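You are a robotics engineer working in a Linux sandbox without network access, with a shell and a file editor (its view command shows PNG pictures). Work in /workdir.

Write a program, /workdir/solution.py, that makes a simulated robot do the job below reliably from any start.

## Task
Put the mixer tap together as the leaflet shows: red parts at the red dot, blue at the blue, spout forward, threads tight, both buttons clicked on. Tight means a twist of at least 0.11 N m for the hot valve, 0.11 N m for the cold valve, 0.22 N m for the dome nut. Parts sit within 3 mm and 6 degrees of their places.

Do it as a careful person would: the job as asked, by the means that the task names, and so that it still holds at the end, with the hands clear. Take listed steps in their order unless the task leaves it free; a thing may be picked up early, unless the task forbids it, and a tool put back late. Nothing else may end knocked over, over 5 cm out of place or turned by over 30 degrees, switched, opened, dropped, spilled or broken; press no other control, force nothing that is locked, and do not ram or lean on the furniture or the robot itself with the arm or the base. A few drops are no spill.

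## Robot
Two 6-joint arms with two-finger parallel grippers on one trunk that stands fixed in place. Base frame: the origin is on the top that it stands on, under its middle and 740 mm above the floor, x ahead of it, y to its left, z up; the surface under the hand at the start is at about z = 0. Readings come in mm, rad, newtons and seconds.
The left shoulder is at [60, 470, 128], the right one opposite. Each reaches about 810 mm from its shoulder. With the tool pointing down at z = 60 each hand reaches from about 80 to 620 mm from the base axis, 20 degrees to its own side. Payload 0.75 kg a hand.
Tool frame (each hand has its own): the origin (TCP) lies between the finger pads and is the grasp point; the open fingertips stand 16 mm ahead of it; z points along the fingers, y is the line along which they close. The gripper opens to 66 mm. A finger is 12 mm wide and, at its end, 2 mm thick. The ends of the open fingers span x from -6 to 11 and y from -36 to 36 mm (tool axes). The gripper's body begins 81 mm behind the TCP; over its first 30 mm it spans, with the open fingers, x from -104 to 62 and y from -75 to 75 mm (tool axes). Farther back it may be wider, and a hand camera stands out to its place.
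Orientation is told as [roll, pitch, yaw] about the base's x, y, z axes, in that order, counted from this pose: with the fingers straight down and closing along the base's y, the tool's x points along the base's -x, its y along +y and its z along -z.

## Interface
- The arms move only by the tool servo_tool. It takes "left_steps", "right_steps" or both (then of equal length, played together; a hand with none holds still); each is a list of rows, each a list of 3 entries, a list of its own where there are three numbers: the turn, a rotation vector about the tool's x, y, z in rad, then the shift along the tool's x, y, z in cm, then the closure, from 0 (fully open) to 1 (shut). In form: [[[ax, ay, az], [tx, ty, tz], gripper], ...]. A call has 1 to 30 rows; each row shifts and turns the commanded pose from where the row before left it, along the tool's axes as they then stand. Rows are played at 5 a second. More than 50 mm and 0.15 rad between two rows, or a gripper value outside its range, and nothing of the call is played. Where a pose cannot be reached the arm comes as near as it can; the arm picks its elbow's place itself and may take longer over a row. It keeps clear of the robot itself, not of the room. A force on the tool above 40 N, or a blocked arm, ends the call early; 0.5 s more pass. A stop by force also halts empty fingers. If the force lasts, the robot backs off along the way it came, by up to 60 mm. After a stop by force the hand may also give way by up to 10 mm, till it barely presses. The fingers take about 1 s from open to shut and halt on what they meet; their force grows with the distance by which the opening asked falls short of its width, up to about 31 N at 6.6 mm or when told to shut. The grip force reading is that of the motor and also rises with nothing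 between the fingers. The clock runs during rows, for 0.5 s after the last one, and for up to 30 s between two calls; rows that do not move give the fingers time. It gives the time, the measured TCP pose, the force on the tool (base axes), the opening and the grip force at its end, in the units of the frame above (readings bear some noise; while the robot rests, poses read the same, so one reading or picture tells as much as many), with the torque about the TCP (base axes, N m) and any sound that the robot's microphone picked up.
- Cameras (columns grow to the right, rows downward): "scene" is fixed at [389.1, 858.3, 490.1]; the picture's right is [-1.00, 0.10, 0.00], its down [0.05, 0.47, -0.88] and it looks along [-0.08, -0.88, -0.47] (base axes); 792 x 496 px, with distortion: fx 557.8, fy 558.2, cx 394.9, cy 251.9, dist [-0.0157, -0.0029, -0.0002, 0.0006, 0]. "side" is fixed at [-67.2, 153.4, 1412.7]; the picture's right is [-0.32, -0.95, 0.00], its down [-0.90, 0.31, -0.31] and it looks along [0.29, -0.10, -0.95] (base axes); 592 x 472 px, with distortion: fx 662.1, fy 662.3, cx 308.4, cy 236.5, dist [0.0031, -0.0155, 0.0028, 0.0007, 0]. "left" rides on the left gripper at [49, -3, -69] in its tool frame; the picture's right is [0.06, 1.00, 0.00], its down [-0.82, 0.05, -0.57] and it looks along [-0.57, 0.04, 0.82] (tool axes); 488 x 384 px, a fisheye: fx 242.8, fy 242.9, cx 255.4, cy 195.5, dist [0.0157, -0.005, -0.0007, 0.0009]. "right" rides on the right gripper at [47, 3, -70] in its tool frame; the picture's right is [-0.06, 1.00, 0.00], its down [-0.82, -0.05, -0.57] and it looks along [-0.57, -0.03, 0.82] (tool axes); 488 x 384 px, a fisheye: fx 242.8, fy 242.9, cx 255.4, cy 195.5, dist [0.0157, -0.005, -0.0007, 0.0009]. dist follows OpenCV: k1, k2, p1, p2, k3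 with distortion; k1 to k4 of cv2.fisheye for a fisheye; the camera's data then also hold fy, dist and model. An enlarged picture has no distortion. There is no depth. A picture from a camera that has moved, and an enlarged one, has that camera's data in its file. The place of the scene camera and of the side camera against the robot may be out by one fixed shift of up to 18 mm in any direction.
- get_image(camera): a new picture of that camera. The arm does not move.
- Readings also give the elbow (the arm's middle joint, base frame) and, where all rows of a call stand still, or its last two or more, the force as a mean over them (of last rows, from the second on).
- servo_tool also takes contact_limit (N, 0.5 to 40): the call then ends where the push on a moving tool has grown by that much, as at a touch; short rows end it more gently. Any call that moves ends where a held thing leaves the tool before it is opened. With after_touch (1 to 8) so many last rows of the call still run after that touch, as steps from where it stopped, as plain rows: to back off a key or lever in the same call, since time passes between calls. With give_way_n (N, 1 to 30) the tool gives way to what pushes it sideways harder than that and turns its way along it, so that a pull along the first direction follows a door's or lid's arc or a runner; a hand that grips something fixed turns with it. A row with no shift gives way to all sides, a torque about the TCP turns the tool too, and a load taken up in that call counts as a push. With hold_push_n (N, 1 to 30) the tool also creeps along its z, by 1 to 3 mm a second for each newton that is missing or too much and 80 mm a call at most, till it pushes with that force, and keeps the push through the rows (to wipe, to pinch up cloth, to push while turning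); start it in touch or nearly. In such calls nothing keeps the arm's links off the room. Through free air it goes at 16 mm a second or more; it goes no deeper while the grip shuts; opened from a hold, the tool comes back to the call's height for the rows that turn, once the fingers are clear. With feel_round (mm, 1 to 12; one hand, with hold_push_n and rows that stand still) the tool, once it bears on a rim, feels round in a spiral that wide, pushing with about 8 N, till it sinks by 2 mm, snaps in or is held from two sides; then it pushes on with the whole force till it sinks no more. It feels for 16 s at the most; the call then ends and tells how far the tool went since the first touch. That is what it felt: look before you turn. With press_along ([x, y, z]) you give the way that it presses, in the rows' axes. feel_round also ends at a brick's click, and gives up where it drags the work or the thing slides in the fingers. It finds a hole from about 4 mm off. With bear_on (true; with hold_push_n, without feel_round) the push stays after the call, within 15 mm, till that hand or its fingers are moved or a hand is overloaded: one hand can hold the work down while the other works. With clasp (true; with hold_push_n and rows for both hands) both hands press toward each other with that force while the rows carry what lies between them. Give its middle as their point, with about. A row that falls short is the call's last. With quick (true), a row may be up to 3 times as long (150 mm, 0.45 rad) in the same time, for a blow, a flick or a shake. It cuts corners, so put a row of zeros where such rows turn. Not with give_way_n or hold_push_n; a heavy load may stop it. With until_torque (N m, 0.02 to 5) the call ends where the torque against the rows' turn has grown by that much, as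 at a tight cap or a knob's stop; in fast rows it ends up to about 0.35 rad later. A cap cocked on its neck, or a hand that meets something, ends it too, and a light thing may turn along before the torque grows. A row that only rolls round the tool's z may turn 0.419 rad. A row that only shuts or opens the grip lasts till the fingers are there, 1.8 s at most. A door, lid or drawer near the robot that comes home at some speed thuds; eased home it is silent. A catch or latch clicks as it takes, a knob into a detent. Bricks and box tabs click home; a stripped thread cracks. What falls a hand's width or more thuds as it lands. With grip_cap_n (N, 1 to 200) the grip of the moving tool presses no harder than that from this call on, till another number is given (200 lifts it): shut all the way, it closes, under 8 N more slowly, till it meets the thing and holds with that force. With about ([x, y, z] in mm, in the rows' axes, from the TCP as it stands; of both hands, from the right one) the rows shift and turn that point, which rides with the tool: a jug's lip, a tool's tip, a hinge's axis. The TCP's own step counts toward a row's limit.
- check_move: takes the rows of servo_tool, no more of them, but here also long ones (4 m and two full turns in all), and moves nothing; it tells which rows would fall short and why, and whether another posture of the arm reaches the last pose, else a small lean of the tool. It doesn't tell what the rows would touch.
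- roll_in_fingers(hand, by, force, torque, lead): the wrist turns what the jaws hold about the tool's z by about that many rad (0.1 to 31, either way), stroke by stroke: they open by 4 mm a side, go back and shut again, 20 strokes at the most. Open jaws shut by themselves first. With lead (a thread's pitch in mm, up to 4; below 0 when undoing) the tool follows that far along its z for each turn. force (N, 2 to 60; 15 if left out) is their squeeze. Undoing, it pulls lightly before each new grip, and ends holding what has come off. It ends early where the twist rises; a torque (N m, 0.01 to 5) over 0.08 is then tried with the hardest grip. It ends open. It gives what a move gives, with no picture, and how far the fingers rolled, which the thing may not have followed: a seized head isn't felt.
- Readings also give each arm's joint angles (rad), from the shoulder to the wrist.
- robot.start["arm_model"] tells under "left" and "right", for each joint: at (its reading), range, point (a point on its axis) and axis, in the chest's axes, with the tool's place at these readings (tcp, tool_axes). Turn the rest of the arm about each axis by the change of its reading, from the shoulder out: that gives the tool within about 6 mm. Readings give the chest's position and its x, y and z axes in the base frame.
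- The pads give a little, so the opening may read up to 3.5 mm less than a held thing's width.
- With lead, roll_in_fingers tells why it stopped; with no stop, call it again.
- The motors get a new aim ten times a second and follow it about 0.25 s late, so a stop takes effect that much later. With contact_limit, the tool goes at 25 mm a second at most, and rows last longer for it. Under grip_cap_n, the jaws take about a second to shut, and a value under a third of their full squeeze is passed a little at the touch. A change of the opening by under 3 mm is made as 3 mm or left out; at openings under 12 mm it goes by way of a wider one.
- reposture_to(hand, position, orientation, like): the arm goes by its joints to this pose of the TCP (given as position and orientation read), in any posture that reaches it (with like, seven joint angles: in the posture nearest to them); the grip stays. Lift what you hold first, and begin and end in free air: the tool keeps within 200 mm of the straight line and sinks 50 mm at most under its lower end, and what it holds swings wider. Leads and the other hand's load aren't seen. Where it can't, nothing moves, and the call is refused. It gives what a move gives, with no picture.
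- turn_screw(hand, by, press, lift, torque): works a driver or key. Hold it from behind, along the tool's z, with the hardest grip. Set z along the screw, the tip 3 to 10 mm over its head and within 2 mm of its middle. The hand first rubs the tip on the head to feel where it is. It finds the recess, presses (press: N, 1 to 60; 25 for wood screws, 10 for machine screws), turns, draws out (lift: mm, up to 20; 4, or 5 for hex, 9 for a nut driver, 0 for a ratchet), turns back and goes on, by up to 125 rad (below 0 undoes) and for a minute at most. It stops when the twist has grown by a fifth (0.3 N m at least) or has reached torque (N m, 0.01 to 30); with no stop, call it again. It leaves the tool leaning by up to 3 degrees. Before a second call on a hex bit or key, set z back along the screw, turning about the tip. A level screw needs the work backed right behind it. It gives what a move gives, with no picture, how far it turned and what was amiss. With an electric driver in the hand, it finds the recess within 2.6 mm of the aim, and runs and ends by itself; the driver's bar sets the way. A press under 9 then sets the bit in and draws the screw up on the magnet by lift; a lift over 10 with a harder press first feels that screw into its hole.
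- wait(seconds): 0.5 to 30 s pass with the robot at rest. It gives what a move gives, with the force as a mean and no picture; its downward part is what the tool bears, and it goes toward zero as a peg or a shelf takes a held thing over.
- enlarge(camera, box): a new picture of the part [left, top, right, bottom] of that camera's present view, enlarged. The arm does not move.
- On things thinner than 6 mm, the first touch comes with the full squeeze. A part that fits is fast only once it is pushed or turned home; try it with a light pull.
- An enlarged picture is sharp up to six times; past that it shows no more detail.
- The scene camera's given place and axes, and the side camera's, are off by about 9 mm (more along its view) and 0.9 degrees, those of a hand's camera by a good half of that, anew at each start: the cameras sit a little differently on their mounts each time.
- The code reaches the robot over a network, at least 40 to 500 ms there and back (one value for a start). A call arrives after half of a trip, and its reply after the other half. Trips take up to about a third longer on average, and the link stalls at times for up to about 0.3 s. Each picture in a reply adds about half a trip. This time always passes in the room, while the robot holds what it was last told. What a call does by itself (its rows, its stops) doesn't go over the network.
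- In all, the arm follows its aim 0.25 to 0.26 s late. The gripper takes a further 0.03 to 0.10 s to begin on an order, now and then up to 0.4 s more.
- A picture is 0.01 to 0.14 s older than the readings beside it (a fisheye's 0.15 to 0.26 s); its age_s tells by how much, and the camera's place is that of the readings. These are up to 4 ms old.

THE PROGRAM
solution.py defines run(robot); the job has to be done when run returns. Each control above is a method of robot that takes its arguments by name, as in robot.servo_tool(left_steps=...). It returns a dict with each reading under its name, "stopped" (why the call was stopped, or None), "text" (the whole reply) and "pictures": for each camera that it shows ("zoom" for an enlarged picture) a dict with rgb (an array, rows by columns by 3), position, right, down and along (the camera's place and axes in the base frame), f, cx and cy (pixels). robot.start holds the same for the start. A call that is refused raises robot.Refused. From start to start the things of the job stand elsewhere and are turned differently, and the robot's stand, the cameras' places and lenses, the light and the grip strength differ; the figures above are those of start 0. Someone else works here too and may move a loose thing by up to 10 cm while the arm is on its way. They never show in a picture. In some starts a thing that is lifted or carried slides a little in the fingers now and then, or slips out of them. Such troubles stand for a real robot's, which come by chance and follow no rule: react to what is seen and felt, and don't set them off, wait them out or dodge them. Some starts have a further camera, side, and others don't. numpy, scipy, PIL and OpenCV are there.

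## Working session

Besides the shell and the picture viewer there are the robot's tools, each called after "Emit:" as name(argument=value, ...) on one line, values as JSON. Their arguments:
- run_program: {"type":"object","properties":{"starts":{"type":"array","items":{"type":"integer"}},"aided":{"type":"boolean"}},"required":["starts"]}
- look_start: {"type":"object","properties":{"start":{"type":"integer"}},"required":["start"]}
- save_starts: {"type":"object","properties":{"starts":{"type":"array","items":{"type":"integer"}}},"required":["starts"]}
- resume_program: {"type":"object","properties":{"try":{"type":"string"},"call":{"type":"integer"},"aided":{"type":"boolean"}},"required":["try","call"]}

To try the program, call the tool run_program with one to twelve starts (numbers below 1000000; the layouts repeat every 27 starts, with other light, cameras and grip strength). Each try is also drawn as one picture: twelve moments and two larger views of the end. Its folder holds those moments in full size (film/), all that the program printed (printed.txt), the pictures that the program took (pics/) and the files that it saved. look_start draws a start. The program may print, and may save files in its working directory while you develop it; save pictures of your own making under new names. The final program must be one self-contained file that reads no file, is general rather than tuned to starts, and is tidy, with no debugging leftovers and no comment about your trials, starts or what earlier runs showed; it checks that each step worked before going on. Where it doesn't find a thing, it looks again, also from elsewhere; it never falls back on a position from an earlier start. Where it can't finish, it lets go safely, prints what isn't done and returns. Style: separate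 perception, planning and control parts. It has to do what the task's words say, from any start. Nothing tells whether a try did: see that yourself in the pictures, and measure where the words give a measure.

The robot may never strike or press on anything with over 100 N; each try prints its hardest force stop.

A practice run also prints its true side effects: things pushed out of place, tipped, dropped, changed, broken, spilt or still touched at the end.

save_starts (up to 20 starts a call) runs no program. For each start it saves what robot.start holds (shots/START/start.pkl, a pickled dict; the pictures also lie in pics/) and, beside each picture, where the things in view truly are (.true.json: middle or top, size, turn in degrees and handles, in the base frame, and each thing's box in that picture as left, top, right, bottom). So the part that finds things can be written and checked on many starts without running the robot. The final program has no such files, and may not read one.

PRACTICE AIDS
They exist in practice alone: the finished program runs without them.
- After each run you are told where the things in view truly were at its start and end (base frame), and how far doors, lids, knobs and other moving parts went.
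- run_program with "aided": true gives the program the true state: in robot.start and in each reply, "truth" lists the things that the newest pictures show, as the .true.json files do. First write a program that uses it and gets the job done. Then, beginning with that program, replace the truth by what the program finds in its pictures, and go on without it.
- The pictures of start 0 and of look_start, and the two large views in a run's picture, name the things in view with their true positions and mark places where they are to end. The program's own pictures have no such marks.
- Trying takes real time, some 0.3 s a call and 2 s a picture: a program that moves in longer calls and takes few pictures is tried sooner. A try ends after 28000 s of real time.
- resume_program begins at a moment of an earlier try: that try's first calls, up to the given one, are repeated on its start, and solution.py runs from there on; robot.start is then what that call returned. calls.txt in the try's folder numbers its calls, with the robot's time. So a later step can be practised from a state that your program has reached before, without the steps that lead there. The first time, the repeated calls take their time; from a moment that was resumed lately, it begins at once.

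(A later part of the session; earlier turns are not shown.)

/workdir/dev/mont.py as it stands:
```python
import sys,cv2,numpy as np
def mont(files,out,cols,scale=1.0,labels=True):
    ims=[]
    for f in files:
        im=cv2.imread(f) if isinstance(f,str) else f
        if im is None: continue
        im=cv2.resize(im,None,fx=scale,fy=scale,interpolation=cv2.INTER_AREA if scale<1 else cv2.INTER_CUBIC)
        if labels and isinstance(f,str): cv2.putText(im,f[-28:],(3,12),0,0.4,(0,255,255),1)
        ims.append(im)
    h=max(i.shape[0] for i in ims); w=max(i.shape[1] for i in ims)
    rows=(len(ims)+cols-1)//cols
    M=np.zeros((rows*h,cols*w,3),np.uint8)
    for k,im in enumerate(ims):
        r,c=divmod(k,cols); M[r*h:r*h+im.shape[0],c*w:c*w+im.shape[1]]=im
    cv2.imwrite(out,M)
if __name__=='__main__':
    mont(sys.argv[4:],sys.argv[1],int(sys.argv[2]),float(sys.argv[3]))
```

```bash
cd /workdir && cat src/f_plan.py
```

```text
# ======================================================================================
# Planning: the scene, paths and grasps
# ======================================================================================


class Part:
    """One part of the tap: where it goes on the body, and where it is.

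    entry: the height of its foot when it meets the close fit that it goes into or over.
    top: the top of what it goes over. mouth: the height in the part at which that close fit begins."""

    def __init__(self, name, kind, x, z, entry, top=0.0, mouth=0.0, colour=None, torque=None, force=2.0):
        self.name, self.kind, self.colour, self.torque, self.force = name, kind, colour, torque, force
        self.seat = frame(about_z(-np.pi / 2), (x, 0, z))
        self.entry, self.clear, self.mouth = entry - z, max(top, entry) - z, mouth * EZ
        self.pose = None  # while it lies loose, if that is known
        self.last = None  # where it was before it was lost
        self.mounted = None  # its pose on the body, once it is there
        self.misses = 0  # how often it has not gone on
        self.home = False  # whether it has been turned tight or clicked on
        self.done = False

    @property
    def sort(self):
        return self.kind, self.colour


def parts_in_order():
    """The parts in the order of the leaflet."""
    taps = (("hot", -PORT_X, "red"), ("cold", PORT_X, "blue"))
    stem, cartridge = 135.3, 147.0
    return [*(Part(f"{name} valve", VALVE, x, 61.3, PORT_Z, colour=colour, torque=0.25) for name, x, colour in taps),
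            Part("check valve", CHECK_VALVE, 0, 99.7, POST_Z, colour="green"),
            Part("lower glide ring", RING, 0, COLLAR_Z, POST_Z, cartridge),
            Part("spout", SPOUT, 0, 78.9, POST_Z, cartridge),
            Part("upper glide ring", RING, 0, 116.9, POST_Z, cartridge),
            Part("dome nut", NUT, 0, 121.4, POST_Z, cartridge, torque=0.4),
            *(Part(f"{name} shroud", SHROUD, x, PORT_Z, stem - 24, stem, 24, force=5) for name, x, _ in taps),
            *(Part(f"{name} handle", HANDLE, x, 108.4, stem, force=12) for name, x, _ in taps),
            *(Part(f"{name} button", BUTTON, x, 128.4, stem, colour=colour, force=20) for name, x, colour in taps)]


class Obstacles:
    """Things that a hand has to keep clear of."""

    def __init__(self, placed):
        self.items = []
        for shape, pose in placed:
            points = apply(pose, cloud_of(shape))
            self.items.append((shape, inverse(pose), points, points.min(0), points.max(0)))

    def clearance(self, shape, points, pose, enough=25.0, table=True):
        """The gap round a shape, which has these points on it, at this pose."""
        points, back = apply(pose, points), inverse(pose)
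        low, high = points.min(0) - enough, points.max(0) + enough
        gap = min(enough, low[2] + enough) if table else enough
        for other, to_other, cloud, least, most in self.items:
            if (least > high).any() or (most < low).any():
                continue
            near = cloud[((cloud > low) & (cloud < high)).all(1)]
            if len(near):
                gap = min(gap, shape.distance(apply(back, near)).min())
            near = points[((points > least - enough) & (points < most + enough)).all(1)]
            if len(near):
                gap = min(gap, other.distance(apply(to_other, near)).min())
        return gap


def robot_shape(models, margin):
    """The trunk and the arms' feet; the robot stops a hand that comes within a margin of them."""
    trunk, column = 55 + margin / 3, 65 + margin
    shape = Shape(6.0).lathe([(trunk, 0), (trunk, 60), (trunk - 20, 60), (trunk - 20, 130 + margin / 3)])
    shape.rod(*MAST, 16 + margin / 3)
    for model in models:
        shape.lathe([(105, 0), (105, 22), (column, 22), (column, 175 + margin)], shift(*model.shoulder[:2]))
    return shape


class Scene:
    """What is known of the things on the table."""

    def __init__(self, models):
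        self.parts = parts_in_order()
        self.body, self.lost = None, False
        self.furniture = {}  # the poses of the shapes that stay where they are
        self.robot, self.guard = robot_shape(models, 0), robot_shape(models, 30)

    def seat(self, part):
        return self.body @ part.seat

    def where(self, part):
        return part.pose if part.mounted is None else self.body @ part.mounted

    def lie(self, part, pose):
        """A pose as seen from the part's seat."""
        return inverse(self.seat(part)) @ pose

    def loose(self):
        return [part for part in self.parts if part.mounted is None]

    def tap(self, without=None):
        """The body with the parts that are on it."""
        shape = Shape().include(BODY)
        for part in self.parts:
            if part.mounted is not None and part is not without:
                shape.include(part.kind.shape, part.mounted, 0.05 if part.kind is SPOUT else 0.5)
        return shape

    def placed(self, *without):
        """Each known thing as (shape, pose)."""
        things = list(self.furniture.items()) + [(BODY, self.body)]
        things += [(part.kind.shape, self.where(part)) for part in self.parts if part not in without]
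        return [(shape, pose) for shape, pose in things if pose is not None and shape not in without]

    def obstacles(self, *without):
        return Obstacles(self.placed(*without) + [(self.guard, np.eye(4))])

    def ground(self, points, inset=0.0):
        """The height of the table, a mat, a ring's stand or the tap's base under each point."""
        slabs = [(self.furniture.get(board), *BOARD_HALF, BOARD_Z) for board in BOARDS.values()]
        heights = np.zeros(len(points))
        for pose, length, width, top in slabs + [(self.body, 140, 60, DOT_Z), (self.body, 116, 26, 61)]:
            if pose is not None:
                heights[(np.abs(apply(inverse(pose), points)[:, :2]) < np.array([length, width]) - inset).all(1)] = top
        for side, board in BOARDS.items():
            x, y, radius, top = FIXTURES[side][-1]
            if board in self.furniture:
                heights[np.linalg.norm((points - apply(self.furniture[board], (x, y, 0)))[:, :2], axis=1) < radius - inset] = top
        return heights

    def settle(self, kind, pose, most=np.inf):
        """The pose let down or raised till the part rests on the ground, unless it is too far above it."""
        points = apply(pose, kind.cloud)
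        gap = (points[:, 2] - self.ground(points, 2.0)).min()
        return moved(pose, -gap * EZ) if gap < most else pose


@lru_cache(None)
def cloud_of(shape):
    return shape.cloud(4.0 if shape.spacing < 2 else 8.0)


@lru_cache(None)
def hand_at(opening):
    shape = hand_shape(opening)
    return shape, shape.corners


def loaded_hand(opening, load=None):
    """The hand's shape and points, with the part and its pose in the tool's frame if it holds one."""
    shape, points = hand_at(round(opening))
    if load is None:
        return shape, points
    kind, pose = load[0].kind, load[1]
    return (Shape().include(shape, weight=0).include(kind.shape, pose, 0),
            np.vstack([points, apply(pose, kind.cloud[::3])]))


ROW_LIMITS = np.array([0.07, 0.07, 0.09, 0.11, 0.11, 0.13])  # rad a row


def timed(corners, pace=1.0):
    """Rows of joint angles through these corners, starting and ending gently."""
    corners = np.array(corners)
    lengths = np.r_[0, np.cumsum(np.linalg.norm(np.diff(corners, axis=0) / ROW_LIMITS, axis=1) + 1e-6)]
    count = int(lengths[-1] / pace) + 3
    speeds = np.minimum(np.minimum(np.arange(count) + 0.6, count - 0.6 - np.arange(count)) / 2, 1)
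    gone = np.cumsum(speeds) / speeds.sum() * lengths[-1]
    return np.column_stack([np.interp(gone, lengths, column) for column in corners.T])


def raised(model, joints, z):
    """Joints that hold the tool at least this high, drawn in as far as its reach asks."""
    pose = model.tool(joints)
    if pose[2, 3] >= z:
        return joints
    inward = unit((model.shoulder - pose[:3, 3]) * [1, 1, 0])
    for drawn in range(0, 200, 10):
        higher = model.joints_for(moved(pose, EZ * (z - pose[2, 3]) + inward * drawn), joints)
        if higher[2] + model.errors[2] - model.crook > 0.3:
            break
    return higher.clip(model.limits[:, 0] + 0.03, model.limits[:, 1] - 0.03)


def plan_path(model, start, goal, obstacles, hand, margin=18.0):
    """The lowest way from one set of joints to another that keeps the margin, or else the roomiest.

    Near the mast it may have to swing out by the waist before the hand turns."""
    ends = [obstacles.clearance(*hand, model.tool(joints), margin) for joints in (start, goal)]
    places = np.array([model.tool(joints)[:3, 3] for joints in (start, goal)])
    best = None
    waists = (np.pi, 1.3) if max(start[0], goal[0]) > 1.3 else (np.pi,)
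    for waist, z in product(waists, (0, *np.arange(places[:, 2].min() + 35, 340, 35))):
        corners = [start, *(np.minimum(raised(model, end, z), [waist, *[np.inf] * 5]) for end in (start, goal)), goal]
        spare = 0.0
        for joints in timed(corners, 0.6):
            pose = model.tool(joints)
            wanted = min(margin, (np.array(ends) - 2 + 0.2 * np.linalg.norm(places - pose[:3, 3], axis=1)).min())
            spare = min(spare, obstacles.clearance(*hand, pose, margin) - wanted)
            if best is not None and spare < best[0]:
                break
        if best is None or spare > best[0]:
            best = (spare, corners)
        if spare >= 0:
            break
    return best[1]


def strain(model, pose):
    """How awkward this pose is for the arm; without end where it cannot take it."""
    joints = model.joints_for(pose)
    ease = model.ease(joints)
    return np.inf if ease < 0 else 6 * max(0.0, 0.35 - ease) + 0.15 * joints[5] ** 2 + 0.1 * joints[3] ** 2


def view(model, point, distance, tilt, spin, off=0.2):
    """The tool's pose for a look at a point, along a line that leans outward by tilt and passes the fingers by off."""
    sight = about_z(heading(point - model.shoulder)) @ about_y(-tilt) @ about_z(spin) @ TOOL_DOWN
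    rotation = sight @ about_y(off)
    return frame(rotation, point - distance * sight[:, 2] - rotation @ model.mount()[:3, 3])


def plan_view(model, obstacles, point, distance, tilt=0.0, spin=0.0, off=0.2):
    """The view nearest to the wanted one that the arm can take, with its cost."""
    options = []
    for lean in np.arange(-0.45, 1.1, 0.15):
        for twist in (0, -0.8, 0.8, -1.6, 1.6):
            pose = view(model, point, distance, tilt + lean, spin + twist, off)
            cost = strain(model, pose)
            if cost < np.inf:
                options.append((0.3 * cost + 4 * abs(lean) + abs(twist), pose))
    options.sort(key=lambda option: option[0])
    hand = loaded_hand(FULL_OPENING)
    return next((option for option in options if obstacles.clearance(*hand, option[1]) > 15), (np.inf, None))


def backed(pose, distance):
    return pose @ shift(z=-distance)


def cheapest(options, extra):
    """The best of some (cost, option); extra, the slow part of a cost, is only reckoned while it can matter."""
    best = (np.inf, None)
    for cost, option in sorted(options, key=lambda entry: entry[0]):
        if cost >= best[0]:
            break
        best = min(best, (cost + extra(option), option), key=lambda entry: entry[0])
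    return best


class Grip:
    """How the fingers can take a kind of part.

    holds, the best first: the height at which the pads take it, and how far the fingertips reach past that.
    lean: how far the tool may lean from the part's axis when it puts the part on the tap."""

    LEANS = np.radians([0, 10, 20, 35, 45, 55, 65, 80, 100, 115, 135, 160, 170, 180])

    def __init__(self, width, holds, lean, azimuths=range(0, 360, 15), x=0.0, pad=1.5):
        self.width, self.holds, self.lean, self.azimuths = width, holds, np.radians(lean + 1), azimuths
        self.x, self.pad = x, pad

    @cached_property
    def grasps(self):
        return [Grasp(self, hold, np.radians(azimuth), lean, margin, 0.8 * rank + 0.15 * (16 - margin))
                for rank, hold in enumerate(self.holds) for azimuth in self.azimuths
                for lean in {*self.LEANS, *-self.LEANS[:-1]} for margin in (16, 9)]

    @cached_property
    def from_above(self):
        return [grasp for grasp in self.grasps if abs(grasp.lean) < self.lean]

    def fits(self, opening):
        return -7 < opening - self.width < 4


class Grasp:
    """The tool's pose in a part's frame, and how far the fingers open for it."""

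    def __init__(self, grip, hold, azimuth, lean, margin, cost):
        height, bite = hold
        self.pose = (shift(grip.x, 0, height) @ frame(about_z(azimuth) @ about_y(lean) @ TOOL_DOWN)
                     @ shift(-grip.pad, 0, bite - TIP))
        self.hold, self.azimuth, self.lean, self.opening = hold, azimuth, lean, grip.width + margin
        self.cost = cost + abs(lean) * (1.0 if lean > 0 else 1.5)


GRIPS = {VALVE: Grip(24, [(26, 6), (29, 3)], 65, range(0, 360, 30)),
         CHECK_VALVE: Grip(16, [(41, 3), (36, 4)], 65),
         RING: Grip(40, [(2.3, 3.8)], 20),
         SPOUT: Grip(40, [(33, 4.5), (35, 3.5)], 55, (90, 270)),
         NUT: Grip(40, [(20, 8), (23, 4)], 45),
         SHROUD: Grip(38, [(16, 7), (18, 4)], 35),
         HANDLE: Grip(24, [(14, 6)], 20, range(45, 360, 90)),
         BUTTON: Grip(18, [(7.5, 4), (8.5, 2.5)], 35)}
TURNING_GRIPS = {VALVE: Grip(23, [(26, 0)], 0, range(30, 360, 60), pad=0), NUT: Grip(40, [(12, 0)], 0, pad=0)}
BAR_GRIP = Grip(50, [(52, 4)], 35, (0, 180))
PRESSING_GRIP = Grip(0, [(16, 0)], 20, range(0, 360, 30))
OUTLET_GRIP = Grip(17, [(77, 5)], 35, (0, 180), 130)
SET_DOWN_STANCES = {RING: [(0, UPRIGHT)], HANDLE: [(0, UPRIGHT)],
                    SPOUT: [(0, (0, 0.26, 0)), (5, (1.5, 0.07, -0.07)), (5, (-1.5, 0.07, 0.07))]}
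STANDOFF = 45.0
ROOM = 10.0  # a gap that is as good as any


def approach_cost(model, tool, rise=30.0):
    """How awkward it is to come to this pose along the fingers and to go straight up from it."""
    slant = angle_between(tool[:3, 2], -EZ)
    if slant > 1.17 or strain(model, tool) == np.inf:
        return np.inf
    return 2 * slant ** 2 + max(strain(model, pose) for pose in (tool, backed(tool, STANDOFF), moved(tool, EZ * rise)))


def crowding(obstacles, opening, tool):
    """How close the open hand comes to things on its way to this pose, where its tips may just touch."""
    hand = loaded_hand(opening)
    gap = ROOM
    for back in (2, 17, 32, STANDOFF):
        gap = min(gap, obstacles.clearance(*hand, backed(tool, back), ROOM) + 0.05 * (back - 2))
        if gap < 0.3:
            return np.inf
    return 10 / (gap + 1) - 10 / (ROOM + 1)


class Planner:
    """Chooses arms, grasps and places."""

    def __init__(self, scene, arms):
        self.scene, self.arms = scene, arms
        self.failed = []  # poses of a tool at which a grasp did not work

    def takes(self, pose, grasps, rise=30.0):
        """Each (cost, (arm, grasp)) with which an arm can get to a thing at this pose, were nothing in the way."""
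        options = [(grasp.cost + approach_cost(arm.model, pose @ grasp.pose, rise), (arm, grasp))
                   for arm in self.arms if norm(pose[:3, 3] - arm.model.shoulder) < 850
                   for grasp in grasps if pose[2, :3] @ grasp.pose[:3, 2] < -0.39]
        return [option for option in options if option[0] < np.inf]

    def take(self, shape, pose, grasps, obstacles, onward=lambda arm, grasp: 0.0, rise=30.0):
        """The best (cost, (arm, grasp)) for a thing; onward gives the cost of what is to follow."""
        itself = Obstacles([(shape, pose)])

        def extra(option):
            tool, opening = pose @ option[1].pose, option[1].opening
            cost = crowding(obstacles, opening, tool)
            if cost == np.inf or itself.clearance(*loaded_hand(opening), tool, 3, table=False) < 0:
                return np.inf
            changes = [difference(tool, failed) for failed in self.failed]
            return cost + onward(*option) + 2 * sum(norm(step[:3]) < 25 and norm(step[3:]) < 0.4 for step in changes)

        return cheapest(self.takes(pose, grasps, rise), extra)

    def put(self, arm, kind, held, poses, obstacles, rise=30.0):
        """The best (cost, pose) of these to let a held part down to."""
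        return cheapest([(approach_cost(arm.model, pose @ inverse(held), rise), pose) for pose in poses],
                        lambda pose: crowding(obstacles, GRIPS[kind].width + 10, pose @ inverse(held)))

    def seating(self, arm, part, held, obstacles):
        """The best (cost, pose) for a held part on its way down to its seat."""
        count = (0 if part.torque else part.kind.folds) or 24
        start = min(part.entry - 3, 10)
        poses = [self.scene.seat(part) @ frame(about_z(2 * np.pi * k / count), EZ * start) for k in range(count)]
        return self.put(arm, part.kind, held, poses, obstacles, part.clear - start + 15)

    def mounting(self, part, pose, obstacles, known):
        """The best (cost, (arm, grasp)) to take such a part from this pose to its seat; known keeps the seatings."""

        def onward(arm, grasp):
            key = (arm, grasp.hold, grasp.lean, grasp.azimuth * (part.kind is SPOUT))
            if key not in known:
                known[key] = self.seating(arm, part, inverse(grasp.pose), obstacles)[0]
            return known[key] + 8 * max(0.0, -grasp.lean - 0.55)  # a camera under the hand sees the seat edge-on

        grasps = GRIPS[part.kind].from_above
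        return self.take(part.kind.shape, self.scene.settle(part.kind, pose, 4), grasps, obstacles, onward)

    def free_spots(self, part, obstacles, near):
        """Level places with room round them, each with its cost, in reach of the arm that is nearest to the seat."""
        seat = self.scene.seat(part)[:3, 3]
        shoulder = min((arm.model.shoulder for arm in self.arms), key=lambda point: norm(point - seat))
        spots = np.array([(x, y, 0.0) for x in range(90, 500, 25) for y in range(-475, 500, 25)])
        rim = np.array([level(angle) * 26 for angle in np.arange(8) * np.pi / 4])
        heights = self.scene.ground((spots[:, None] + rim).reshape(-1, 3)).reshape(len(spots), -1)
        spots[:, 2] = heights.max(1)
        gaps = np.min([shape.distance(apply(back, spots + EZ * 20)) for shape, back, *_ in obstacles.items
                       if shape not in BOARDS.values()], axis=0)
        reach = np.linalg.norm((spots - shoulder)[:, :2], axis=1)
        costs = (np.abs(reach - 350) - 130).clip(0) / 25 + (80 - gaps).clip(0) / 12 + np.linalg.norm(spots - near, axis=1) / 200
        good = (np.ptp(heights, axis=1) == 0) & (spots[:, 2] <= BOARD_Z) & (gaps > 45)
        return sorted(zip(costs[good], spots[good]), key=lambda entry: entry[0])[:100:4]

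    def rests(self, part, near):
        """Where and how a part could be set down: (cost, pose, what it would then add to get it mounted)."""
        obstacles, seatings = self.scene.obstacles(part), {}
        kind, spots = part.kind, self.free_spots(part, obstacles, near)

        def rest(cost, pose):
            @lru_cache(None)
            def onward():
                if obstacles.clearance(kind.shape, kind.cloud, moved(pose, EZ * 6), ROOM) < 4:
                    return np.inf
                return 0.0 if self.mounting(part, pose, obstacles, seatings)[0] < 10 else 12.0
            return cost, pose, onward

        return [rest(cost + place_cost, moved(kind.resting(about_z(k * np.pi / 6) @ rot(vector)), spot))
                for cost, vector in SET_DOWN_STANCES.get(kind, [(0, UPRIGHT), (5, LYING)])
                for k in range(12) for place_cost, spot in spots]

    def setting_down(self, arm, part, held, rests, obstacles):
        """The best (cost, pose) to set a held part down in."""
        options = []
        for cost, pose, onward in rests:
            if part.kind is not SPOUT and tilt_of(pose) > 1:
                pose = pose @ turn(-EZ * heading(held[2, :3]))  # so that the fingers come from above
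            options.append((cost + approach_cost(arm.model, pose @ inverse(held)), (pose, onward)))

        def extra(option):
            cost = crowding(obstacles, GRIPS[part.kind].width + 10, option[0] @ inverse(held))
            return cost if cost == np.inf else cost + option[1]()

        cost, option = cheapest(options, extra)
        return cost, option and option[0]

    def staging(self, part):
        """The best (cost, (arm, grasp)) to take a part and set it down where and as it is easier to mount."""
        obstacles, rests, known = self.scene.obstacles(part), self.rests(part, part.pose[:3, 3]), {}

        def onward(arm, grasp):
            key = (arm, grasp.hold, grasp.lean, grasp.azimuth * (part.kind is SPOUT))
            if key not in known:
                known[key] = self.setting_down(arm, part, inverse(grasp.pose), rests, obstacles)[0]
            return known[key]

        pose = self.scene.settle(part.kind, part.pose, 4)
        return self.take(part.kind.shape, pose, GRIPS[part.kind].grasps, obstacles, onward)

    def dragging(self, goal):
        """The best (cost, (arm, grasp)) to slide the body by the flat sides of its bar."""
        return self.take(BODY, self.scene.body, BAR_GRIP.from_above, self.scene.obstacles(BODY),
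                         lambda arm, grasp: approach_cost(arm.model, goal @ grasp.pose, 85), 85)

    def body_goal(self):
        """Where to slide the body so that both hands reach all of it from above."""
        body, obstacles = self.scene.body, self.scene.obstacles(BODY)
        shoulders = np.array([arm.model.shoulder[:2] for arm in self.arms])
        whole = Shape(6.0).include(BODY).include(SPOUT.shape, self.scene.parts[4].seat)

        def far(pose):
            seats = apply(pose, [(0, 0, 0), (-PORT_X, 0, 0), (PORT_X, 0, 0)])[:, :2]
            beyond = (np.linalg.norm(seats[:, None] - shoulders, axis=2) - 505).clip(0)
            return 5 * (beyond.min(1) ** 2).sum() + beyond[0].max() ** 2

        def crowded(pose):
            start = obstacles.clearance(BODY, cloud_of(BODY), body, 30, False)
            for share in np.arange(1, 7) / 6:
                gap = obstacles.clearance(BODY, cloud_of(BODY), nudged(body, share * difference(body, pose)), 30, False)
                if gap < min(12, start - 1):
                    return np.inf
            return 0.6 * (30 - obstacles.clearance(whole, cloud_of(whole), pose, 30, False)) ** 2

        poses = [body] + [frame(body, (x, y, 0)) for x in range(200, 380, 10) for y in range(-100, 101, 10)]
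        return cheapest([(far(pose) + 150 * (pose is not body) + norm(pose - body), pose) for pose in poses], crowded)[1]
```

```bash
cd /workdir && ls runs/034_start80/ runs/034_start80/fits | head -120; grep "=====\|PRINT" runs/034_start80/log.txt | head -40; cat dev/replay.py dev/logger.py dev/ed.py
```

```text
runs/034_start80/:
calls.txt
film
film.png
fits
log.pkl
log.txt
pics
printed.txt
solution.py

runs/034_start80/fits:
0040_ring.jpg
0043_valve.jpg
0046_shroud.jpg
0049_button.jpg
0052_handle.jpg
0055_NO_nut.jpg
0059_NO_spout.jpg
0062_NO_spout.jpg
0065_NO_spout.jpg
0068_NO_spout.jpg
0071_NO_spout.jpg
0073_NO_nut.jpg
0077_handle.jpg
0080_button.jpg
0083_check_valve.jpg
0086_shroud.jpg
0089_ring.jpg
0092_valve.jpg
0095_nut.jpg
0099_NO_spout.jpg
0102_NO_spout.jpg
0104_NO_nut.jpg
0108_NO_spout.jpg
0111_NO_spout.jpg
0114_NO_spout.jpg
0116_NO_shroud.jpg
0120_NO_spout.jpg
0123_NO_spout.jpg
0126_NO_spout.jpg
0129_NO_spout.jpg
0133_tap.jpg
0152_valve.jpg
0161_tap.jpg
0161_valve.jpg
0165_tap.jpg
0165_valve.jpg
0167_valve.jpg
0175_slide_valve.jpg
0175_tap.jpg
0177_valve.jpg
0180_valve.jpg
0190_valve.jpg
0199_valve.jpg
0209_valve.jpg
0229_slide_valve.jpg
0229_tap.jpg
0232_valve.jpg
0243_tap.jpg
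0243_valve.jpg
0247_tap.jpg
0247_valve.jpg
0249_valve.jpg
0257_slide_valve.jpg
0257_tap.jpg
0260_valve.jpg
0263_valve.jpg
0271_valve.jpg
0280_valve.jpg
0290_valve.jpg
0306_slide_valve.jpg
0306_tap.jpg
0308_check_valve.jpg
0315_check_valve.jpg
0315_tap.jpg
0319_check_valve.jpg
0319_tap.jpg
0322_check_valve.jpg
0330_slide_check_valve.jpg
0330_tap.jpg
0332_ring.jpg
0343_ring.jpg
0343_tap.jpg
0347_ring.jpg
0347_tap.jpg
0350_ring.jpg
0358_slide_ring.jpg
0358_tap.jpg
0361_slide_spout.jpg
0361_spout.jpg
0362_tap.jpg
0364_spout.jpg
0370_slide_spout.jpg
0370_spout.jpg
0371_tap.jpg
0373_spout.jpg
0379_slide_spout.jpg
0379_spout.jpg
0380_tap.jpg
0383_spout.jpg
0389_slide_spout.jpg
0389_spout.jpg
0390_tap.jpg
0393_spout.jpg
0399_slide_spout.jpg
0399_spout.jpg
0400_tap.jpg
0402_spout.jpg
0408_slide_spout.jpg
0408_spout.jpg
0409_tap.jpg
0411_spout.jpg
0417_slide_spout.jpg
0417_spout.jpg
0418_tap.jpg
0420_spout.jpg
0426_slide_spout.jpg
0426_spout.jpg
0427_tap.jpg
[148 260s] ===== install hot valve real 345
[229 407s] ===== install cold valve real 555
[306 548s] ===== install check valve real 752
[330 581s] ===== install lower glide ring real 798
[358 619s] ===== install spout real 853
[364 636s] PRINT Trying again: the spout is not where it was
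[367 640s] ===== install spout real 872
[373 657s] PRINT Trying again: the spout is not where it was
[376 660s] ===== install spout real 890
[383 685s] PRINT Trying again: the spout is not where it was
[386 688s] ===== install spout real 915
[393 713s] PRINT Trying again: the spout is not where it was
[396 717s] ===== install spout real 944
[402 734s] PRINT Trying again: the spout is not where it was
[405 737s] ===== install spout real 967
[411 752s] PRINT Trying again: the spout is not where it was
[414 756s] ===== install spout real 987
[420 772s] PRINT Trying again: the spout is not where it was
[423 776s] ===== install spout real 1006
[429 793s] PRINT Trying again: the spout is not where it was
[432 797s] ===== install spout real 1024
[439 822s] PRINT Trying again: the spout is not where it was
[442 826s] ===== install spout real 1046
[448 846s] PRINT Trying again: the spout is not where it was
[451 849s] ===== install spout real 1066
[457 867s] PRINT Trying again: the spout is not where it was
[460 871s] ===== install spout real 1083
[467 895s] PRINT Trying again: the spout is not where it was
[470 899s] ===== install spout real 1104
[478 925s] PRINT Trying again: the spout lies otherwise than was planned for
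[481 929s] ===== install spout real 1127
[488 948s] PRINT Giving up: the spout is not where it was
[492 957s] PRINT Not done: spout, upper glide ring, dome nut, hot shroud, cold shroud, hot handle, cold handle, hot button, cold button
[492 957s] PRINT calls 492 real 1150 s
"""pictures of a dev run with the poses that the program gave them"""
from core import *
import json
def pictures(run,first=0,last=10**9):
    d=loadlog(run); start=pickle.load(open('/workdir/shots/0/start.pkl','rb'))
    out=[]; models={}
    for h,e in zip(('left','right'),d['errors']):
        m=ArmModel(start,h); m.errors=e; models[h]=m
    for f in sorted(glob.glob(f'/workdir/runs/{run}/pics/*.png')):
        n,h=os.path.basename(f)[:-4].split('_'); n=int(n)
        if not first<=n<=last or h not in models: continue
        data=json.load(open(f[:-4]+'.json')); data['rgb']=cv2.imread(f)[:,:,::-1]; p=Picture(data); m=models[h]
        best=min(d['calls'],key=lambda c:norm(read_pose(c[2],h)@m.told_mount-p.told)); r=best[2]
        q=m.backward(read_pose(r,h),np.array(r[h+'_joint angles'])[JOINTS])
        p.pose=m.camera(q); p.screen=Shape().include(fingers_screen(r[h+'_width']),m.tool(q),0); p.n=n; p.hand=h; out.append(p)
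    return out
def overviews(run):
    z=min(int(os.path.basename(f)[:3]) for f in glob.glob(f'/workdir/runs/{run}/pics/[0-9][0-9][0-9]_zoom.png'))
    return pictures(run,z-30,z)[-6:]
_IDX={}
def revive(run,b):
    """a logged picture with its pixels"""
    if run not in _IDX:
        _IDX[run]=[(f,np.r_[j['position'],j['cx'],j['cy']]) for f in glob.glob(f'/workdir/runs/{run}/pics/*.json') if 'true' not in f for j in [json.load(open(f))]]
    key=np.r_[b['told'][:3,3],b['centre']]; f=min(_IDX[run],key=lambda x:norm(x[1]-key))[0]
    p=Picture.__new__(Picture); p.__dict__.update(b); p._tones={}; p._directions={}
    p.rgb=np.ascontiguousarray(cv2.imread(f[:-5]+'.png')[:,:,::-1])
    if isinstance(p.screen,dict): s=Shape(); s.__dict__.update(p.screen); p.screen=s
    return p


# ---------------------------------------------------------------- development logging
import os, time, pickle, traceback, copy
np.set_printoptions(precision=1, suppress=True, linewidth=200)
class _Rec:
    def __init__(s, robot):
        s._r, s.start, s.Refused, s.n, s.t, s.t0, s.calls = robot, robot.start, robot.Refused, 0, 0, time.time(), []
    def __getattr__(s, k):
        f = getattr(s._r, k)
        def call(**kw):
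            try: r = f(**kw)
            except s.Refused as e:
                _log('REFUSED', k, e); raise
            s.n += 1; s.t = r.get('time_s', s.t)
            if k == 'servo_tool': s.calls.append((s.n, kw, {a: b for a, b in r.items() if a not in ('pictures', 'truth', 'text')}))
            if r.get('heard'): _log('HEARD', r['heard'])
            if r.get('stopped'): _log('STOPPED', r['stopped'][:100])
            for p in r.get('pictures', {}).values(): p['n'] = s.n
            return r
        return call
_R = None; _F = None; _FITS = []
def _log(*a):
    with open('log.txt', 'a') as f: print(f'[{_R.n} {_R.t:.0f}s]', *a, file=f)
def print(*a, _p=print, **k):
    _p(*a, **k)
    if not k: _log('PRINT', *a)
def _d6(a, b): return difference(a, b) * [1, 1, 1, 57.3, 57.3, 57.3]
def _shot(pic, shape, fit, name, screens=()):
    im = np.ascontiguousarray(pic.rgb[:, :, ::-1]); c = Contour(pic, shape, fit.pose, screens)
    for u in c.pixels: cv2.circle(im, (int(u[0] * 16), int(u[1] * 16)), 9, (0, 255, 0), -1, cv2.LINE_AA, 4)
    cv2.putText(im, f'{pic.n} {name} {fit.score:.2f}', (3, 18), 0, 0.6, (0, 255, 255), 2)
    os.makedirs('fits', exist_ok=True); cv2.imwrite(f'fits/{pic.n:04d}_{name.replace(" ", "_")}.jpg', im, [1, 85])
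def _bare(p):
    q = dict(p.__dict__); q['rgb'] = None; q['_tones'] = {}; q['_directions'] = {}; q['screen'] = q['screen'] and q['screen'].__dict__; return q
def _wrap(owner, name):
    def deco(f):
        old = getattr(owner, name) if owner else globals()[name]
        new = lambda *a, **k: f(old, *a, **k)
        setattr(owner, name, new) if owner else globals().__setitem__(name, new)
    return deco
@_wrap(Picture, '__init__')
def _(old, s, data, *a): old(s, data, *a); s.n = data.get('n', 0)
@_wrap(None, 'refind_part')
def _(old, pic, kind, poses, prior, reach, screens=(), *a, **k):
    f = old(pic, kind, poses, prior, reach, screens, *a, **k); _shot(pic, kind.shape, f, kind.name, screens)
    _FITS.append(('refind', _bare(pic), kind.name, poses, prior, reach, [x.__dict__ for x in screens], f.pose))
    _log('   fit', kind.name, f'{f.score:.2f} {f.support:.0f}', _d6(poses[0], f.pose)); return f
@_wrap(None, 'slide_part')
def _(old, pic, kind, poses, screens):
    f = old(pic, kind, poses, screens); _shot(pic, kind.shape, f, 'slide ' + kind.name, screens)
    _FITS.append(('slide', _bare(pic), kind.name, poses, [x.__dict__ for x in screens], f.pose))
    _log('   slide', kind.name, f'{f.score:.2f} {f.support:.0f}', _d6(poses[0], f.pose)); return f
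@_wrap(Arm, 'sweep')
def _(old, a, path): old(a, path); _log('   sweep', a.hand[0], len(path), 'off', _d6(a.model.tool(path[-1]), a.pose), 'mrad', ((a.joints - path[-1]) * 1000).round())
@_wrap(Arm, 'lean')
def _(old, a, j, rows):
    r = old(a, j, rows)
    if rows == 5: _log('  drag', a.pose[:3, 3], _state(a))
    return r
_SEEN = []
@_wrap(None, 'find_part')
def _(old, pic, kind, colour, point, *a):
    f = old(pic, kind, colour, point, *a); _SEEN.append((f, kind, pic, colour, point)); return f
@_wrap(Lookout, 'inspect')
def _(old, s, point, *a):
    _SEEN.clear(); p = old(s, point, *a); _SEEN.sort(key=lambda x: -x[0].merit)
    _log('inspect', point, '->', p and (p.name, p.pose[:3, 3], round(tilt_of(p.pose) * 57)), [f'{x[1].name} {x[0].score:.2f} {x[0].support:.0f}' for x in _SEEN[:3]])
    x = next((x for x in _SEEN if p and x[1] is p.kind), _SEEN and _SEEN[0])
    if x: _shot(x[2], x[1].shape, x[0], ('' if p else 'NO ') + x[1].name); _FITS.append(('find', _bare(x[2]), x[1].name, x[3], x[4], x[0].pose))
    return p
@_wrap(None, 'fit_tap')
def _(old, whole, close, tap, body, screens=()):
    f = old(whole, close, tap, body, screens); _shot(close, tap, f, 'tap', screens)
    _FITS.append(('tap', _bare(whole), _bare(close), tap.__dict__, body, [x.__dict__ for x in screens], f.pose))
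    _log('   tap', f'{f.score:.2f} {f.support:.0f}', _d6(body, f.pose), 'at', f.pose[:3, 3]); return f
def _state(a):
    s = f"{a.hand[0]} w{a.opening} F{a.reply[a.hand + '_force']}"
    if a.part:
        L = _F.scene.lie(a.part, a.load); s += f' lie {L[:3, 3]} tilt {tilt_of(L) * 57:.1f} yaw {heading(L[:3, 0]) * 57:.0f}'
    return s
for _n in ('in_hand',):
    @_wrap(Lookout, _n)
    def _(old, s, arm, *a): old(s, arm, *a); _log('  in hand', _state(arm))
@_wrap(Lookout, 'on_tap')
def _(old, s, p, *a, **k):
    old(s, p, *a, **k); L = None if p.pose is None else s.scene.lie(p, p.pose)
    _log('  on tap', p.name, L is not None and f'{L[:3, 3]} tilt {tilt_of(L) * 57:.1f} yaw {heading(L[:3, 0]) * 57:.0f}')
@_wrap(Lookout, 'spout_heading')
def _(old, s, p): r = old(s, p); _log('  spout heading', round(r * 57.3, 1)); return r
@_wrap(Arm, 'push')
def _(old, a, force, *x, **k):
    r = old(a, force, *x, **k)
    if norm(force): _log('  push', norm(force), _state(a))
    return r
@_wrap(Arm, 'feel')
def _(old, a, d): _log('  feel from', _state(a)); old(a, d); _log('  feel to', _state(a))
@_wrap(Arm, 'trim')
def _(old, a, point, goal, *x): old(a, point, goal, *x); _log('  trim', (goal - apply(a.pose, point))[:2], _state(a))
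@_wrap(Arm, 'grip')
def _(old, a, w): old(a, w); _log('  grip', round(w), _state(a))
@_wrap(Arm, 'roll')
def _(old, a, angle, *x, **k):
    r = old(a, angle, *x, **k)
    if k or abs(angle) < 0.1: _log(f"  roll {angle:.2f} wrist {a.wrist:.2f} twist {a.twist:.2f} z {a.pose[2, 3]:.1f} w {a.opening}")
    return r
@_wrap(Fitter, 'close_on')
def _(old, s, arm, tool, grip): old(s, arm, tool, grip); _log('  closed off by', _d6(tool, arm.pose))
@_wrap(Fitter, 'pick')
def _(old, s, arm, p, g):
    _log(' pick', p.name, arm.hand, 'at', p.pose[:3, 3], 'tilt', round(tilt_of(p.pose) * 57), 'hold', g.hold, 'lean', round(g.lean * 57.3), 'open', g.opening); old(s, arm, p, g)
for _n in ('draw_in', 'install', 'set_down', 'screw', 'aim_spout', 'recover', 'offer', 'click'):
    @_wrap(Fitter, _n)
    def _(old, s, *a, n=_n):
        _log('=====' if n == 'install' else '==', n, *[getattr(x, 'name', '') for x in a], f'real {time.time() - _R.t0:.0f}'); return old(s, *a)
@_wrap(Lookout, 'find_body')
def _(old, s, p): old(s, p); _log('  body found', s.scene.body[:2, 3], round(heading(s.scene.body[:3, 0]) * 57.3))
@_wrap(Lookout, 'map_table')
def _(old, s, *a):
    r = old(s, *a); _log('  furniture', len(s.scene.furniture), [p[:2, 3] for p in s.scene.furniture.values()]); return r
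@_wrap(Lookout, 'locate')
def _(old, s, p): _log('== locate', p.name, p.last); return old(s, p)
def run(robot):
    global _R, _F
    _R = _Rec(robot); _F = Fitter(_R)
    try:
        #HOOK
        _F.run()
    except Exception: print(traceback.format_exc()[-900:])
    pickle.dump(dict(fits=_FITS, calls=_R.calls, errors=[a.model.errors for a in _F.crew.arms], body=_F.scene.body), open('log.pkl', 'wb'))
    print(f'calls {_R.n} real {time.time() - _R.t0:.0f} s')
def sub(f,a,b):
    s=open(f).read(); assert s.count(a)==1,(f,a,s.count(a)); open(f,'w').write(s.replace(a,b))
def span(f,a,b,new):
    s=open(f).read(); assert s.count(a)==1,(f,a,s.count(a)); i=s.index(a); j=s.index(b,i+1); open(f,'w').write(s[:i]+new+s[j:])
A,B,C,D,E,F,G,H,J=['/workdir/src/'+n+'.py' for n in 'a_geom b_pic c_models d_find e_kin f_plan g_arm h_look i_job'.split()]
```

```bash
cd /workdir && awk -F'[][ ]' '$2>=30 && $2<=130' runs/034_start80/log.txt | grep -v sweep | cut -c1-220; python dev/mont.py tmp/m.png 3 1.0 runs/034_start80/fits/00{59,62,65,68,71}_NO_spout.jpg runs/034_start80/fits/0099_NO_spout.jpg
```

```text
[38 86s]   furniture 3 [array([326.6, 267.9]), array([ 371.4, -334. ]), array([556.6, -13.2])]
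[41 92s] inspect [ 464.2 -362.5   20. ] -> ('lower glide ring', array([ 477.3, -367.8,   20.6]), 1) ['ring 0.84 315', 'shroud 0.41 125', 'spout 0.38 124']
[44 97s] inspect [ 521.6 -293.3   20. ] -> ('cold valve', array([ 521.8, -316.6,   20.2]), 90) ['valve 0.82 244', 'spout 0.30 137', 'button 0.47 54']
[47 102s] inspect [ 472.7 -227.1   20. ] -> ('hot shroud', array([ 466.3, -219. ,    8. ]), 0) ['shroud 0.77 258', 'spout 0.49 150', 'nut 0.41 127']
[50 108s] inspect [ 284.  -309.2   20. ] -> ('cold button', array([ 284.7, -308.3,    8.2]), 0) ['button 0.77 100', 'spout 0.21 79', 'valve 0.26 44']
[53 112s] inspect [ 223.3 -271.6   20. ] -> ('hot handle', array([ 218.3, -266.3,    8.7]), 0) ['handle 0.58 193', 'shroud 0.47 120', 'spout 0.38 145']
[56 118s] inspect [ 265.3 -467.6   20. ] -> None ['nut 0.48 161', 'spout 0.41 168', 'ring 0.35 125']
[59 122s] inspect [ 296.7 -461.2   20. ] -> None ['spout 0.42 180', 'ring 0.35 130', 'nut 0.38 99']
[62 126s] inspect [ 361.7 -466.9   20. ] -> None ['spout 0.46 127', 'nut 0.39 87', 'shroud 0.41 81']
[65 130s] inspect [ 390.7 -469.1   20. ] -> None ['spout 0.55 105', 'shroud 0.34 76', 'nut 0.34 75']
[68 133s] inspect [ 337.8 -463.5   20. ] -> None ['spout 0.45 113', 'nut 0.40 89', 'shroud 0.41 83']
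[71 137s] inspect [ 413.5 -459.9   20. ] -> None ['spout 0.55 80', 'nut 0.29 64', 'shroud 0.29 60']
[74 142s] inspect [ 317.7 -460.5   20. ] -> None ['nut 0.44 94', 'shroud 0.44 91', 'spout 0.42 82']
[78 150s] inspect [215.2 202.5  20. ] -> ('cold handle', array([214.9, 200.5,   7.3]), 0) ['handle 0.69 232', 'nut 0.44 111', 'shroud 0.45 103']
[81 155s] inspect [212.1 327.5  20. ] -> ('hot button', array([213.7, 326.4,   7.8]), 1) ['button 0.81 105', 'spout 0.34 127', 'nut 0.36 91']
[84 160s] inspect [311.5 388.   20. ] -> ('check valve', array([315.2, 381.6,   7.8]), 1) ['check valve 0.75 124', 'spout 0.40 153', 'shroud 0.44 123']
[87 165s] inspect [383.6 373.8  20. ] -> ('cold shroud', array([384.8, 378.2,   8. ]), 0) ['shroud 0.80 267', 'spout 0.44 139', 'nut 0.44 138']
[90 169s] inspect [414.2 323.4  20. ] -> ('upper glide ring', array([428.4, 316.4,  20.7]), 1) ['ring 0.81 304', 'spout 0.39 129', 'shroud 0.40 114']
[93 173s] inspect [500.4 322.9  20. ] -> ('hot valve', array([507.4, 305. ,  12.4]), 89) ['valve 0.81 230', 'spout 0.29 127', 'button 0.54 63']
[96 179s] inspect [340.9 247.   20. ] -> ('dome nut', array([336.3, 247.8,   7.8]), 0) ['nut 0.80 241', 'spout 0.53 177', 'handle 0.31 99']
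[99 185s] inspect [300.  574.2  20. ] -> None ['spout 0.44 64', 'shroud 0.28 76', 'nut 0.26 73']
[102 189s] inspect [336. 577.  20.] -> None ['spout 0.39 106', 'shroud 0.36 81', 'nut 0.30 73']
[105 193s] inspect [342.1 619.8  20. ] -> None ['nut 0.33 82', 'spout 0.37 72', 'shroud 0.34 77']
[108 197s] inspect [304.5 615.9  20. ] -> None ['spout 0.35 103', 'nut 0.27 83', 'shroud 0.33 67']
[111 200s] inspect [270.2 614.3  20. ] -> None ['spout 0.41 64', 'shroud 0.29 65', 'nut 0.27 65']
[114 204s] inspect [236.7 593.1  20. ] -> None ['spout 0.37 96', 'nut 0.32 87', 'shroud 0.32 68']
[117 208s] inspect [260.5 572.5  20. ] -> None ['shroud 0.42 93', 'spout 0.22 82', 'nut 0.22 53']
[120 212s] inspect [204.8 576.   20. ] -> None ['spout 0.35 93', 'nut 0.33 84', 'shroud 0.30 86']
[123 215s] inspect [180.8 575.7  20. ] -> None ['spout 0.30 117', 'shroud 0.28 54', 'nut 0.23 54']
[126 219s] inspect [179.1 611.   20. ] -> None ['spout 0.46 122', 'nut 0.34 83', 'shroud 0.30 81']
[129 223s] inspect [124.4 612.6  20. ] -> None ['spout 0.48 139', 'nut 0.31 89', 'shroud 0.27 79']
[129 223s] == draw_in real 303
```

View /workdir/tmp/m.png

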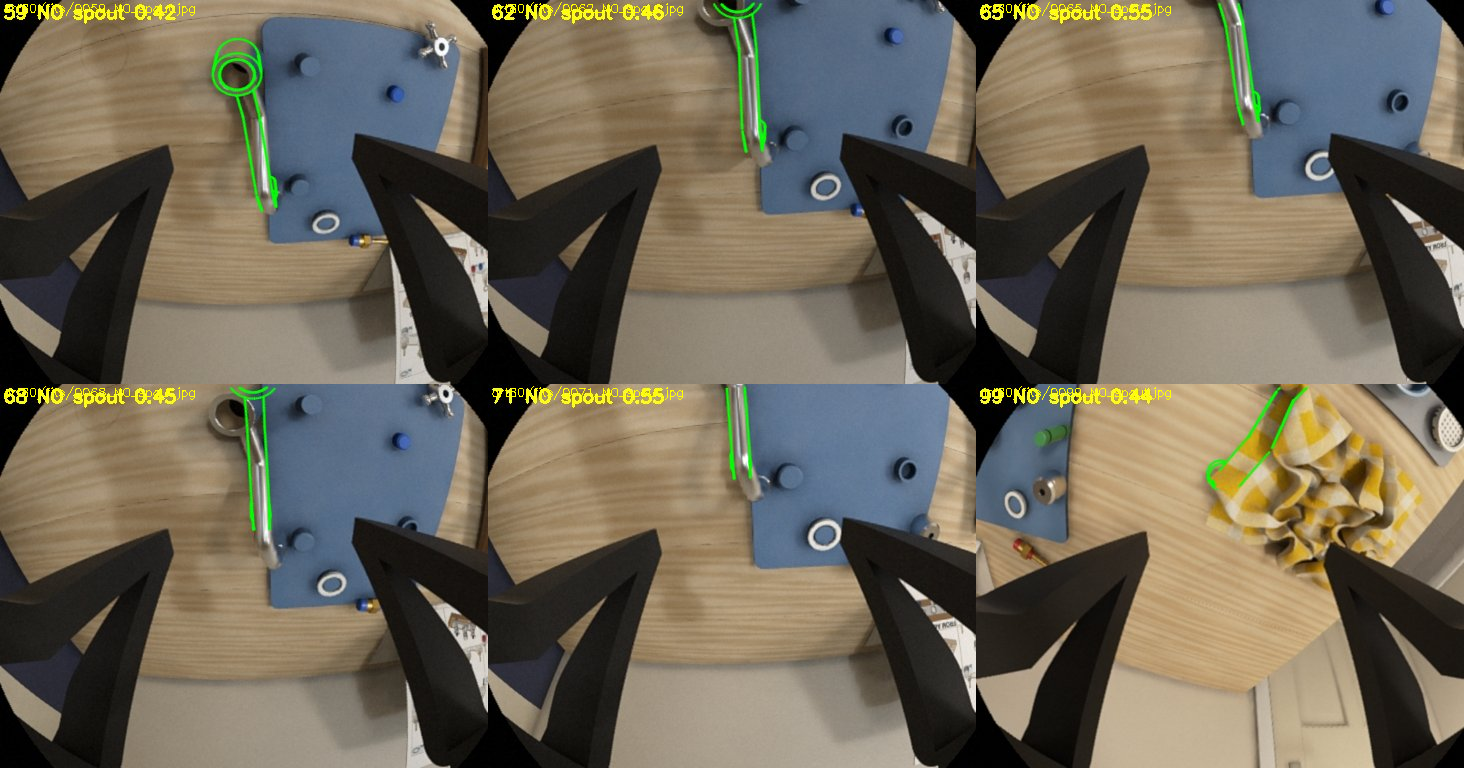

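```bash
cd /workdir && cat dev/core.py; cat runs/034_start80/printed.txt | head -60; ls shots | tr '\n' ' '; ls runs/034_start80/pics | sed -n 25,60p | tr '\n' ' '
```

```text
"""development loader: runs the source parts in one namespace"""
import glob,pickle,sys,os
os.environ.setdefault('OPENBLAS_NUM_THREADS','1')
for _f in sorted(glob.glob(os.environ.get('SRC','/workdir/src')+'/*.py')): exec(compile(open(_f).read(),_f,'exec'),globals())
from mont import mont
np.set_printoptions(precision=2,suppress=True,linewidth=170)
def draw(pic,items,scale=1,im=None,text=None,crop=None):
    if im is None: im=cv2.resize(pic.rgb[:,:,::-1],None,fx=scale,fy=scale,interpolation=cv2.INTER_CUBIC)
    for k,(shape,pose) in enumerate(items):
        c=Contour(pic,shape,pose)
        for u in (c.pixels+0.5)*scale-0.5: cv2.circle(im,(int(round(u[0]*16)),int(round(u[1]*16))),10,[(0,255,0),(255,0,255),(0,255,255),(255,255,0)][k%4],-1,cv2.LINE_AA,4)
    if text: cv2.putText(im,text,(3,15),0,0.5,(0,255,255),1)
    return im
def loadlog(run): return pickle.load(open(f'/workdir/runs/{run}/log.pkl','rb'))
def calibrate_dims(build,dims,groups,free,sigmas=(3,2,1.5,1,1),prior=None,screens=()):
    """groups: list of [pictures, pose]; joint least squares over dims and poses"""
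    prior=firmness(30,10) if prior is None else prior
    for sigma in sigmas:
        S=build(dims); P=[build({**dims,k:dims[k]+1e-3}) for k in free]
        H=np.eye(len(free))*0.3; g=np.zeros(len(free)); sc=[]; keep=[]
        for G in groups:
            f=fit_shape(G[0],S,G[1],prior,(sigma,)); G[1]=f.pose; sc.append(f.score)
            A=prior.copy(); B=np.zeros((6,len(free))); a=np.zeros(6)
            for pic in G[0]:
                c=Contour(pic,S,G[1])
                if len(c.points)<6: continue
                c.search(2.5*sigma+1,0.7); gone,Jp=c.misfit(G[1]); e,w=c.match(gone,sigma); w=w*c.weights/(2*sigma)**2
                eye=inverse(inverse(pic.pose)@G[1])[:3,3]; base=S.outline(eye)[0]
                D=[]
                for p in P:
                    o=p.outline(eye)[0]
                    D.append((((o-base)[c.index]*1e3@G[1][:3,:3].T)*Jp[:,:3]).sum(1) if o.shape==base.shape else np.zeros(len(e)))
                D=np.array(D).T
                A+=(Jp.T*w)@Jp; B+=(Jp.T*w)@D; a+=(Jp.T*w)@e; H+=(D.T*w)@D; g+=(D.T*w)@e
            Ai=np.linalg.inv(A); H-=B.T@Ai@B; g-=B.T@Ai@a; keep.append((Ai,B,a))
        d=np.linalg.solve(H,g)
        for k,x in zip(free,d): dims[k]+=x
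        for G,(Ai,B,a) in zip(groups,keep): G[1]=nudged(G[1],Ai@(a-B@d))
    print('score',np.round(sc,2)); print({k:f'{dims[k]:.2f}±{s:.2f}' for k,s in zip(free,np.sqrt(np.diag(np.linalg.inv(H))))})
    return dims
Trying again: the spout is not where it was
Trying again: the spout is not where it was
Trying again: the spout is not where it was
Trying again: the spout is not where it was
Trying again: the spout is not where it was
Trying again: the spout is not where it was
Trying again: the spout is not where it was
Trying again: the spout is not where it was
Trying again: the spout is not where it was
Trying again: the spout is not where it was
Trying again: the spout is not where it was
Trying again: the spout is not where it was
Trying again: the spout lies otherwise than was planned for
Giving up: the spout is not where it was
Not done: spout, upper glide ring, dome nut, hot shroud, cold shroud, hot handle, cold handle, hot button, cold button
calls 492 real 1150 s
0 1 10 11 12 13 14 15 16 17 18 19 2 20 21 22 23 24 25 26 3 4 5 6 7 8 9 026_right.json 026_right.png 029_right.json 029_right.png 032_right.json 032_right.png 036_left.json 036_left.png 039_left.json 039_left.png 041_left.json 041_left.png 045_right.json 045_right.png 048_right.json 048_right.png 050_right.json 050_right.png 053_zoom.json 053_zoom.png 054_right.json 054_right.png 056_zoom.json 056_zoom.png 057_right.json 057_right.png 060_zoom.json 060_zoom.png 061_right.json 061_right.png 064_zoom.json 064_zoom.png 065_right.json 065_right.png 067_zoom.json 067_zoom.png 
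```

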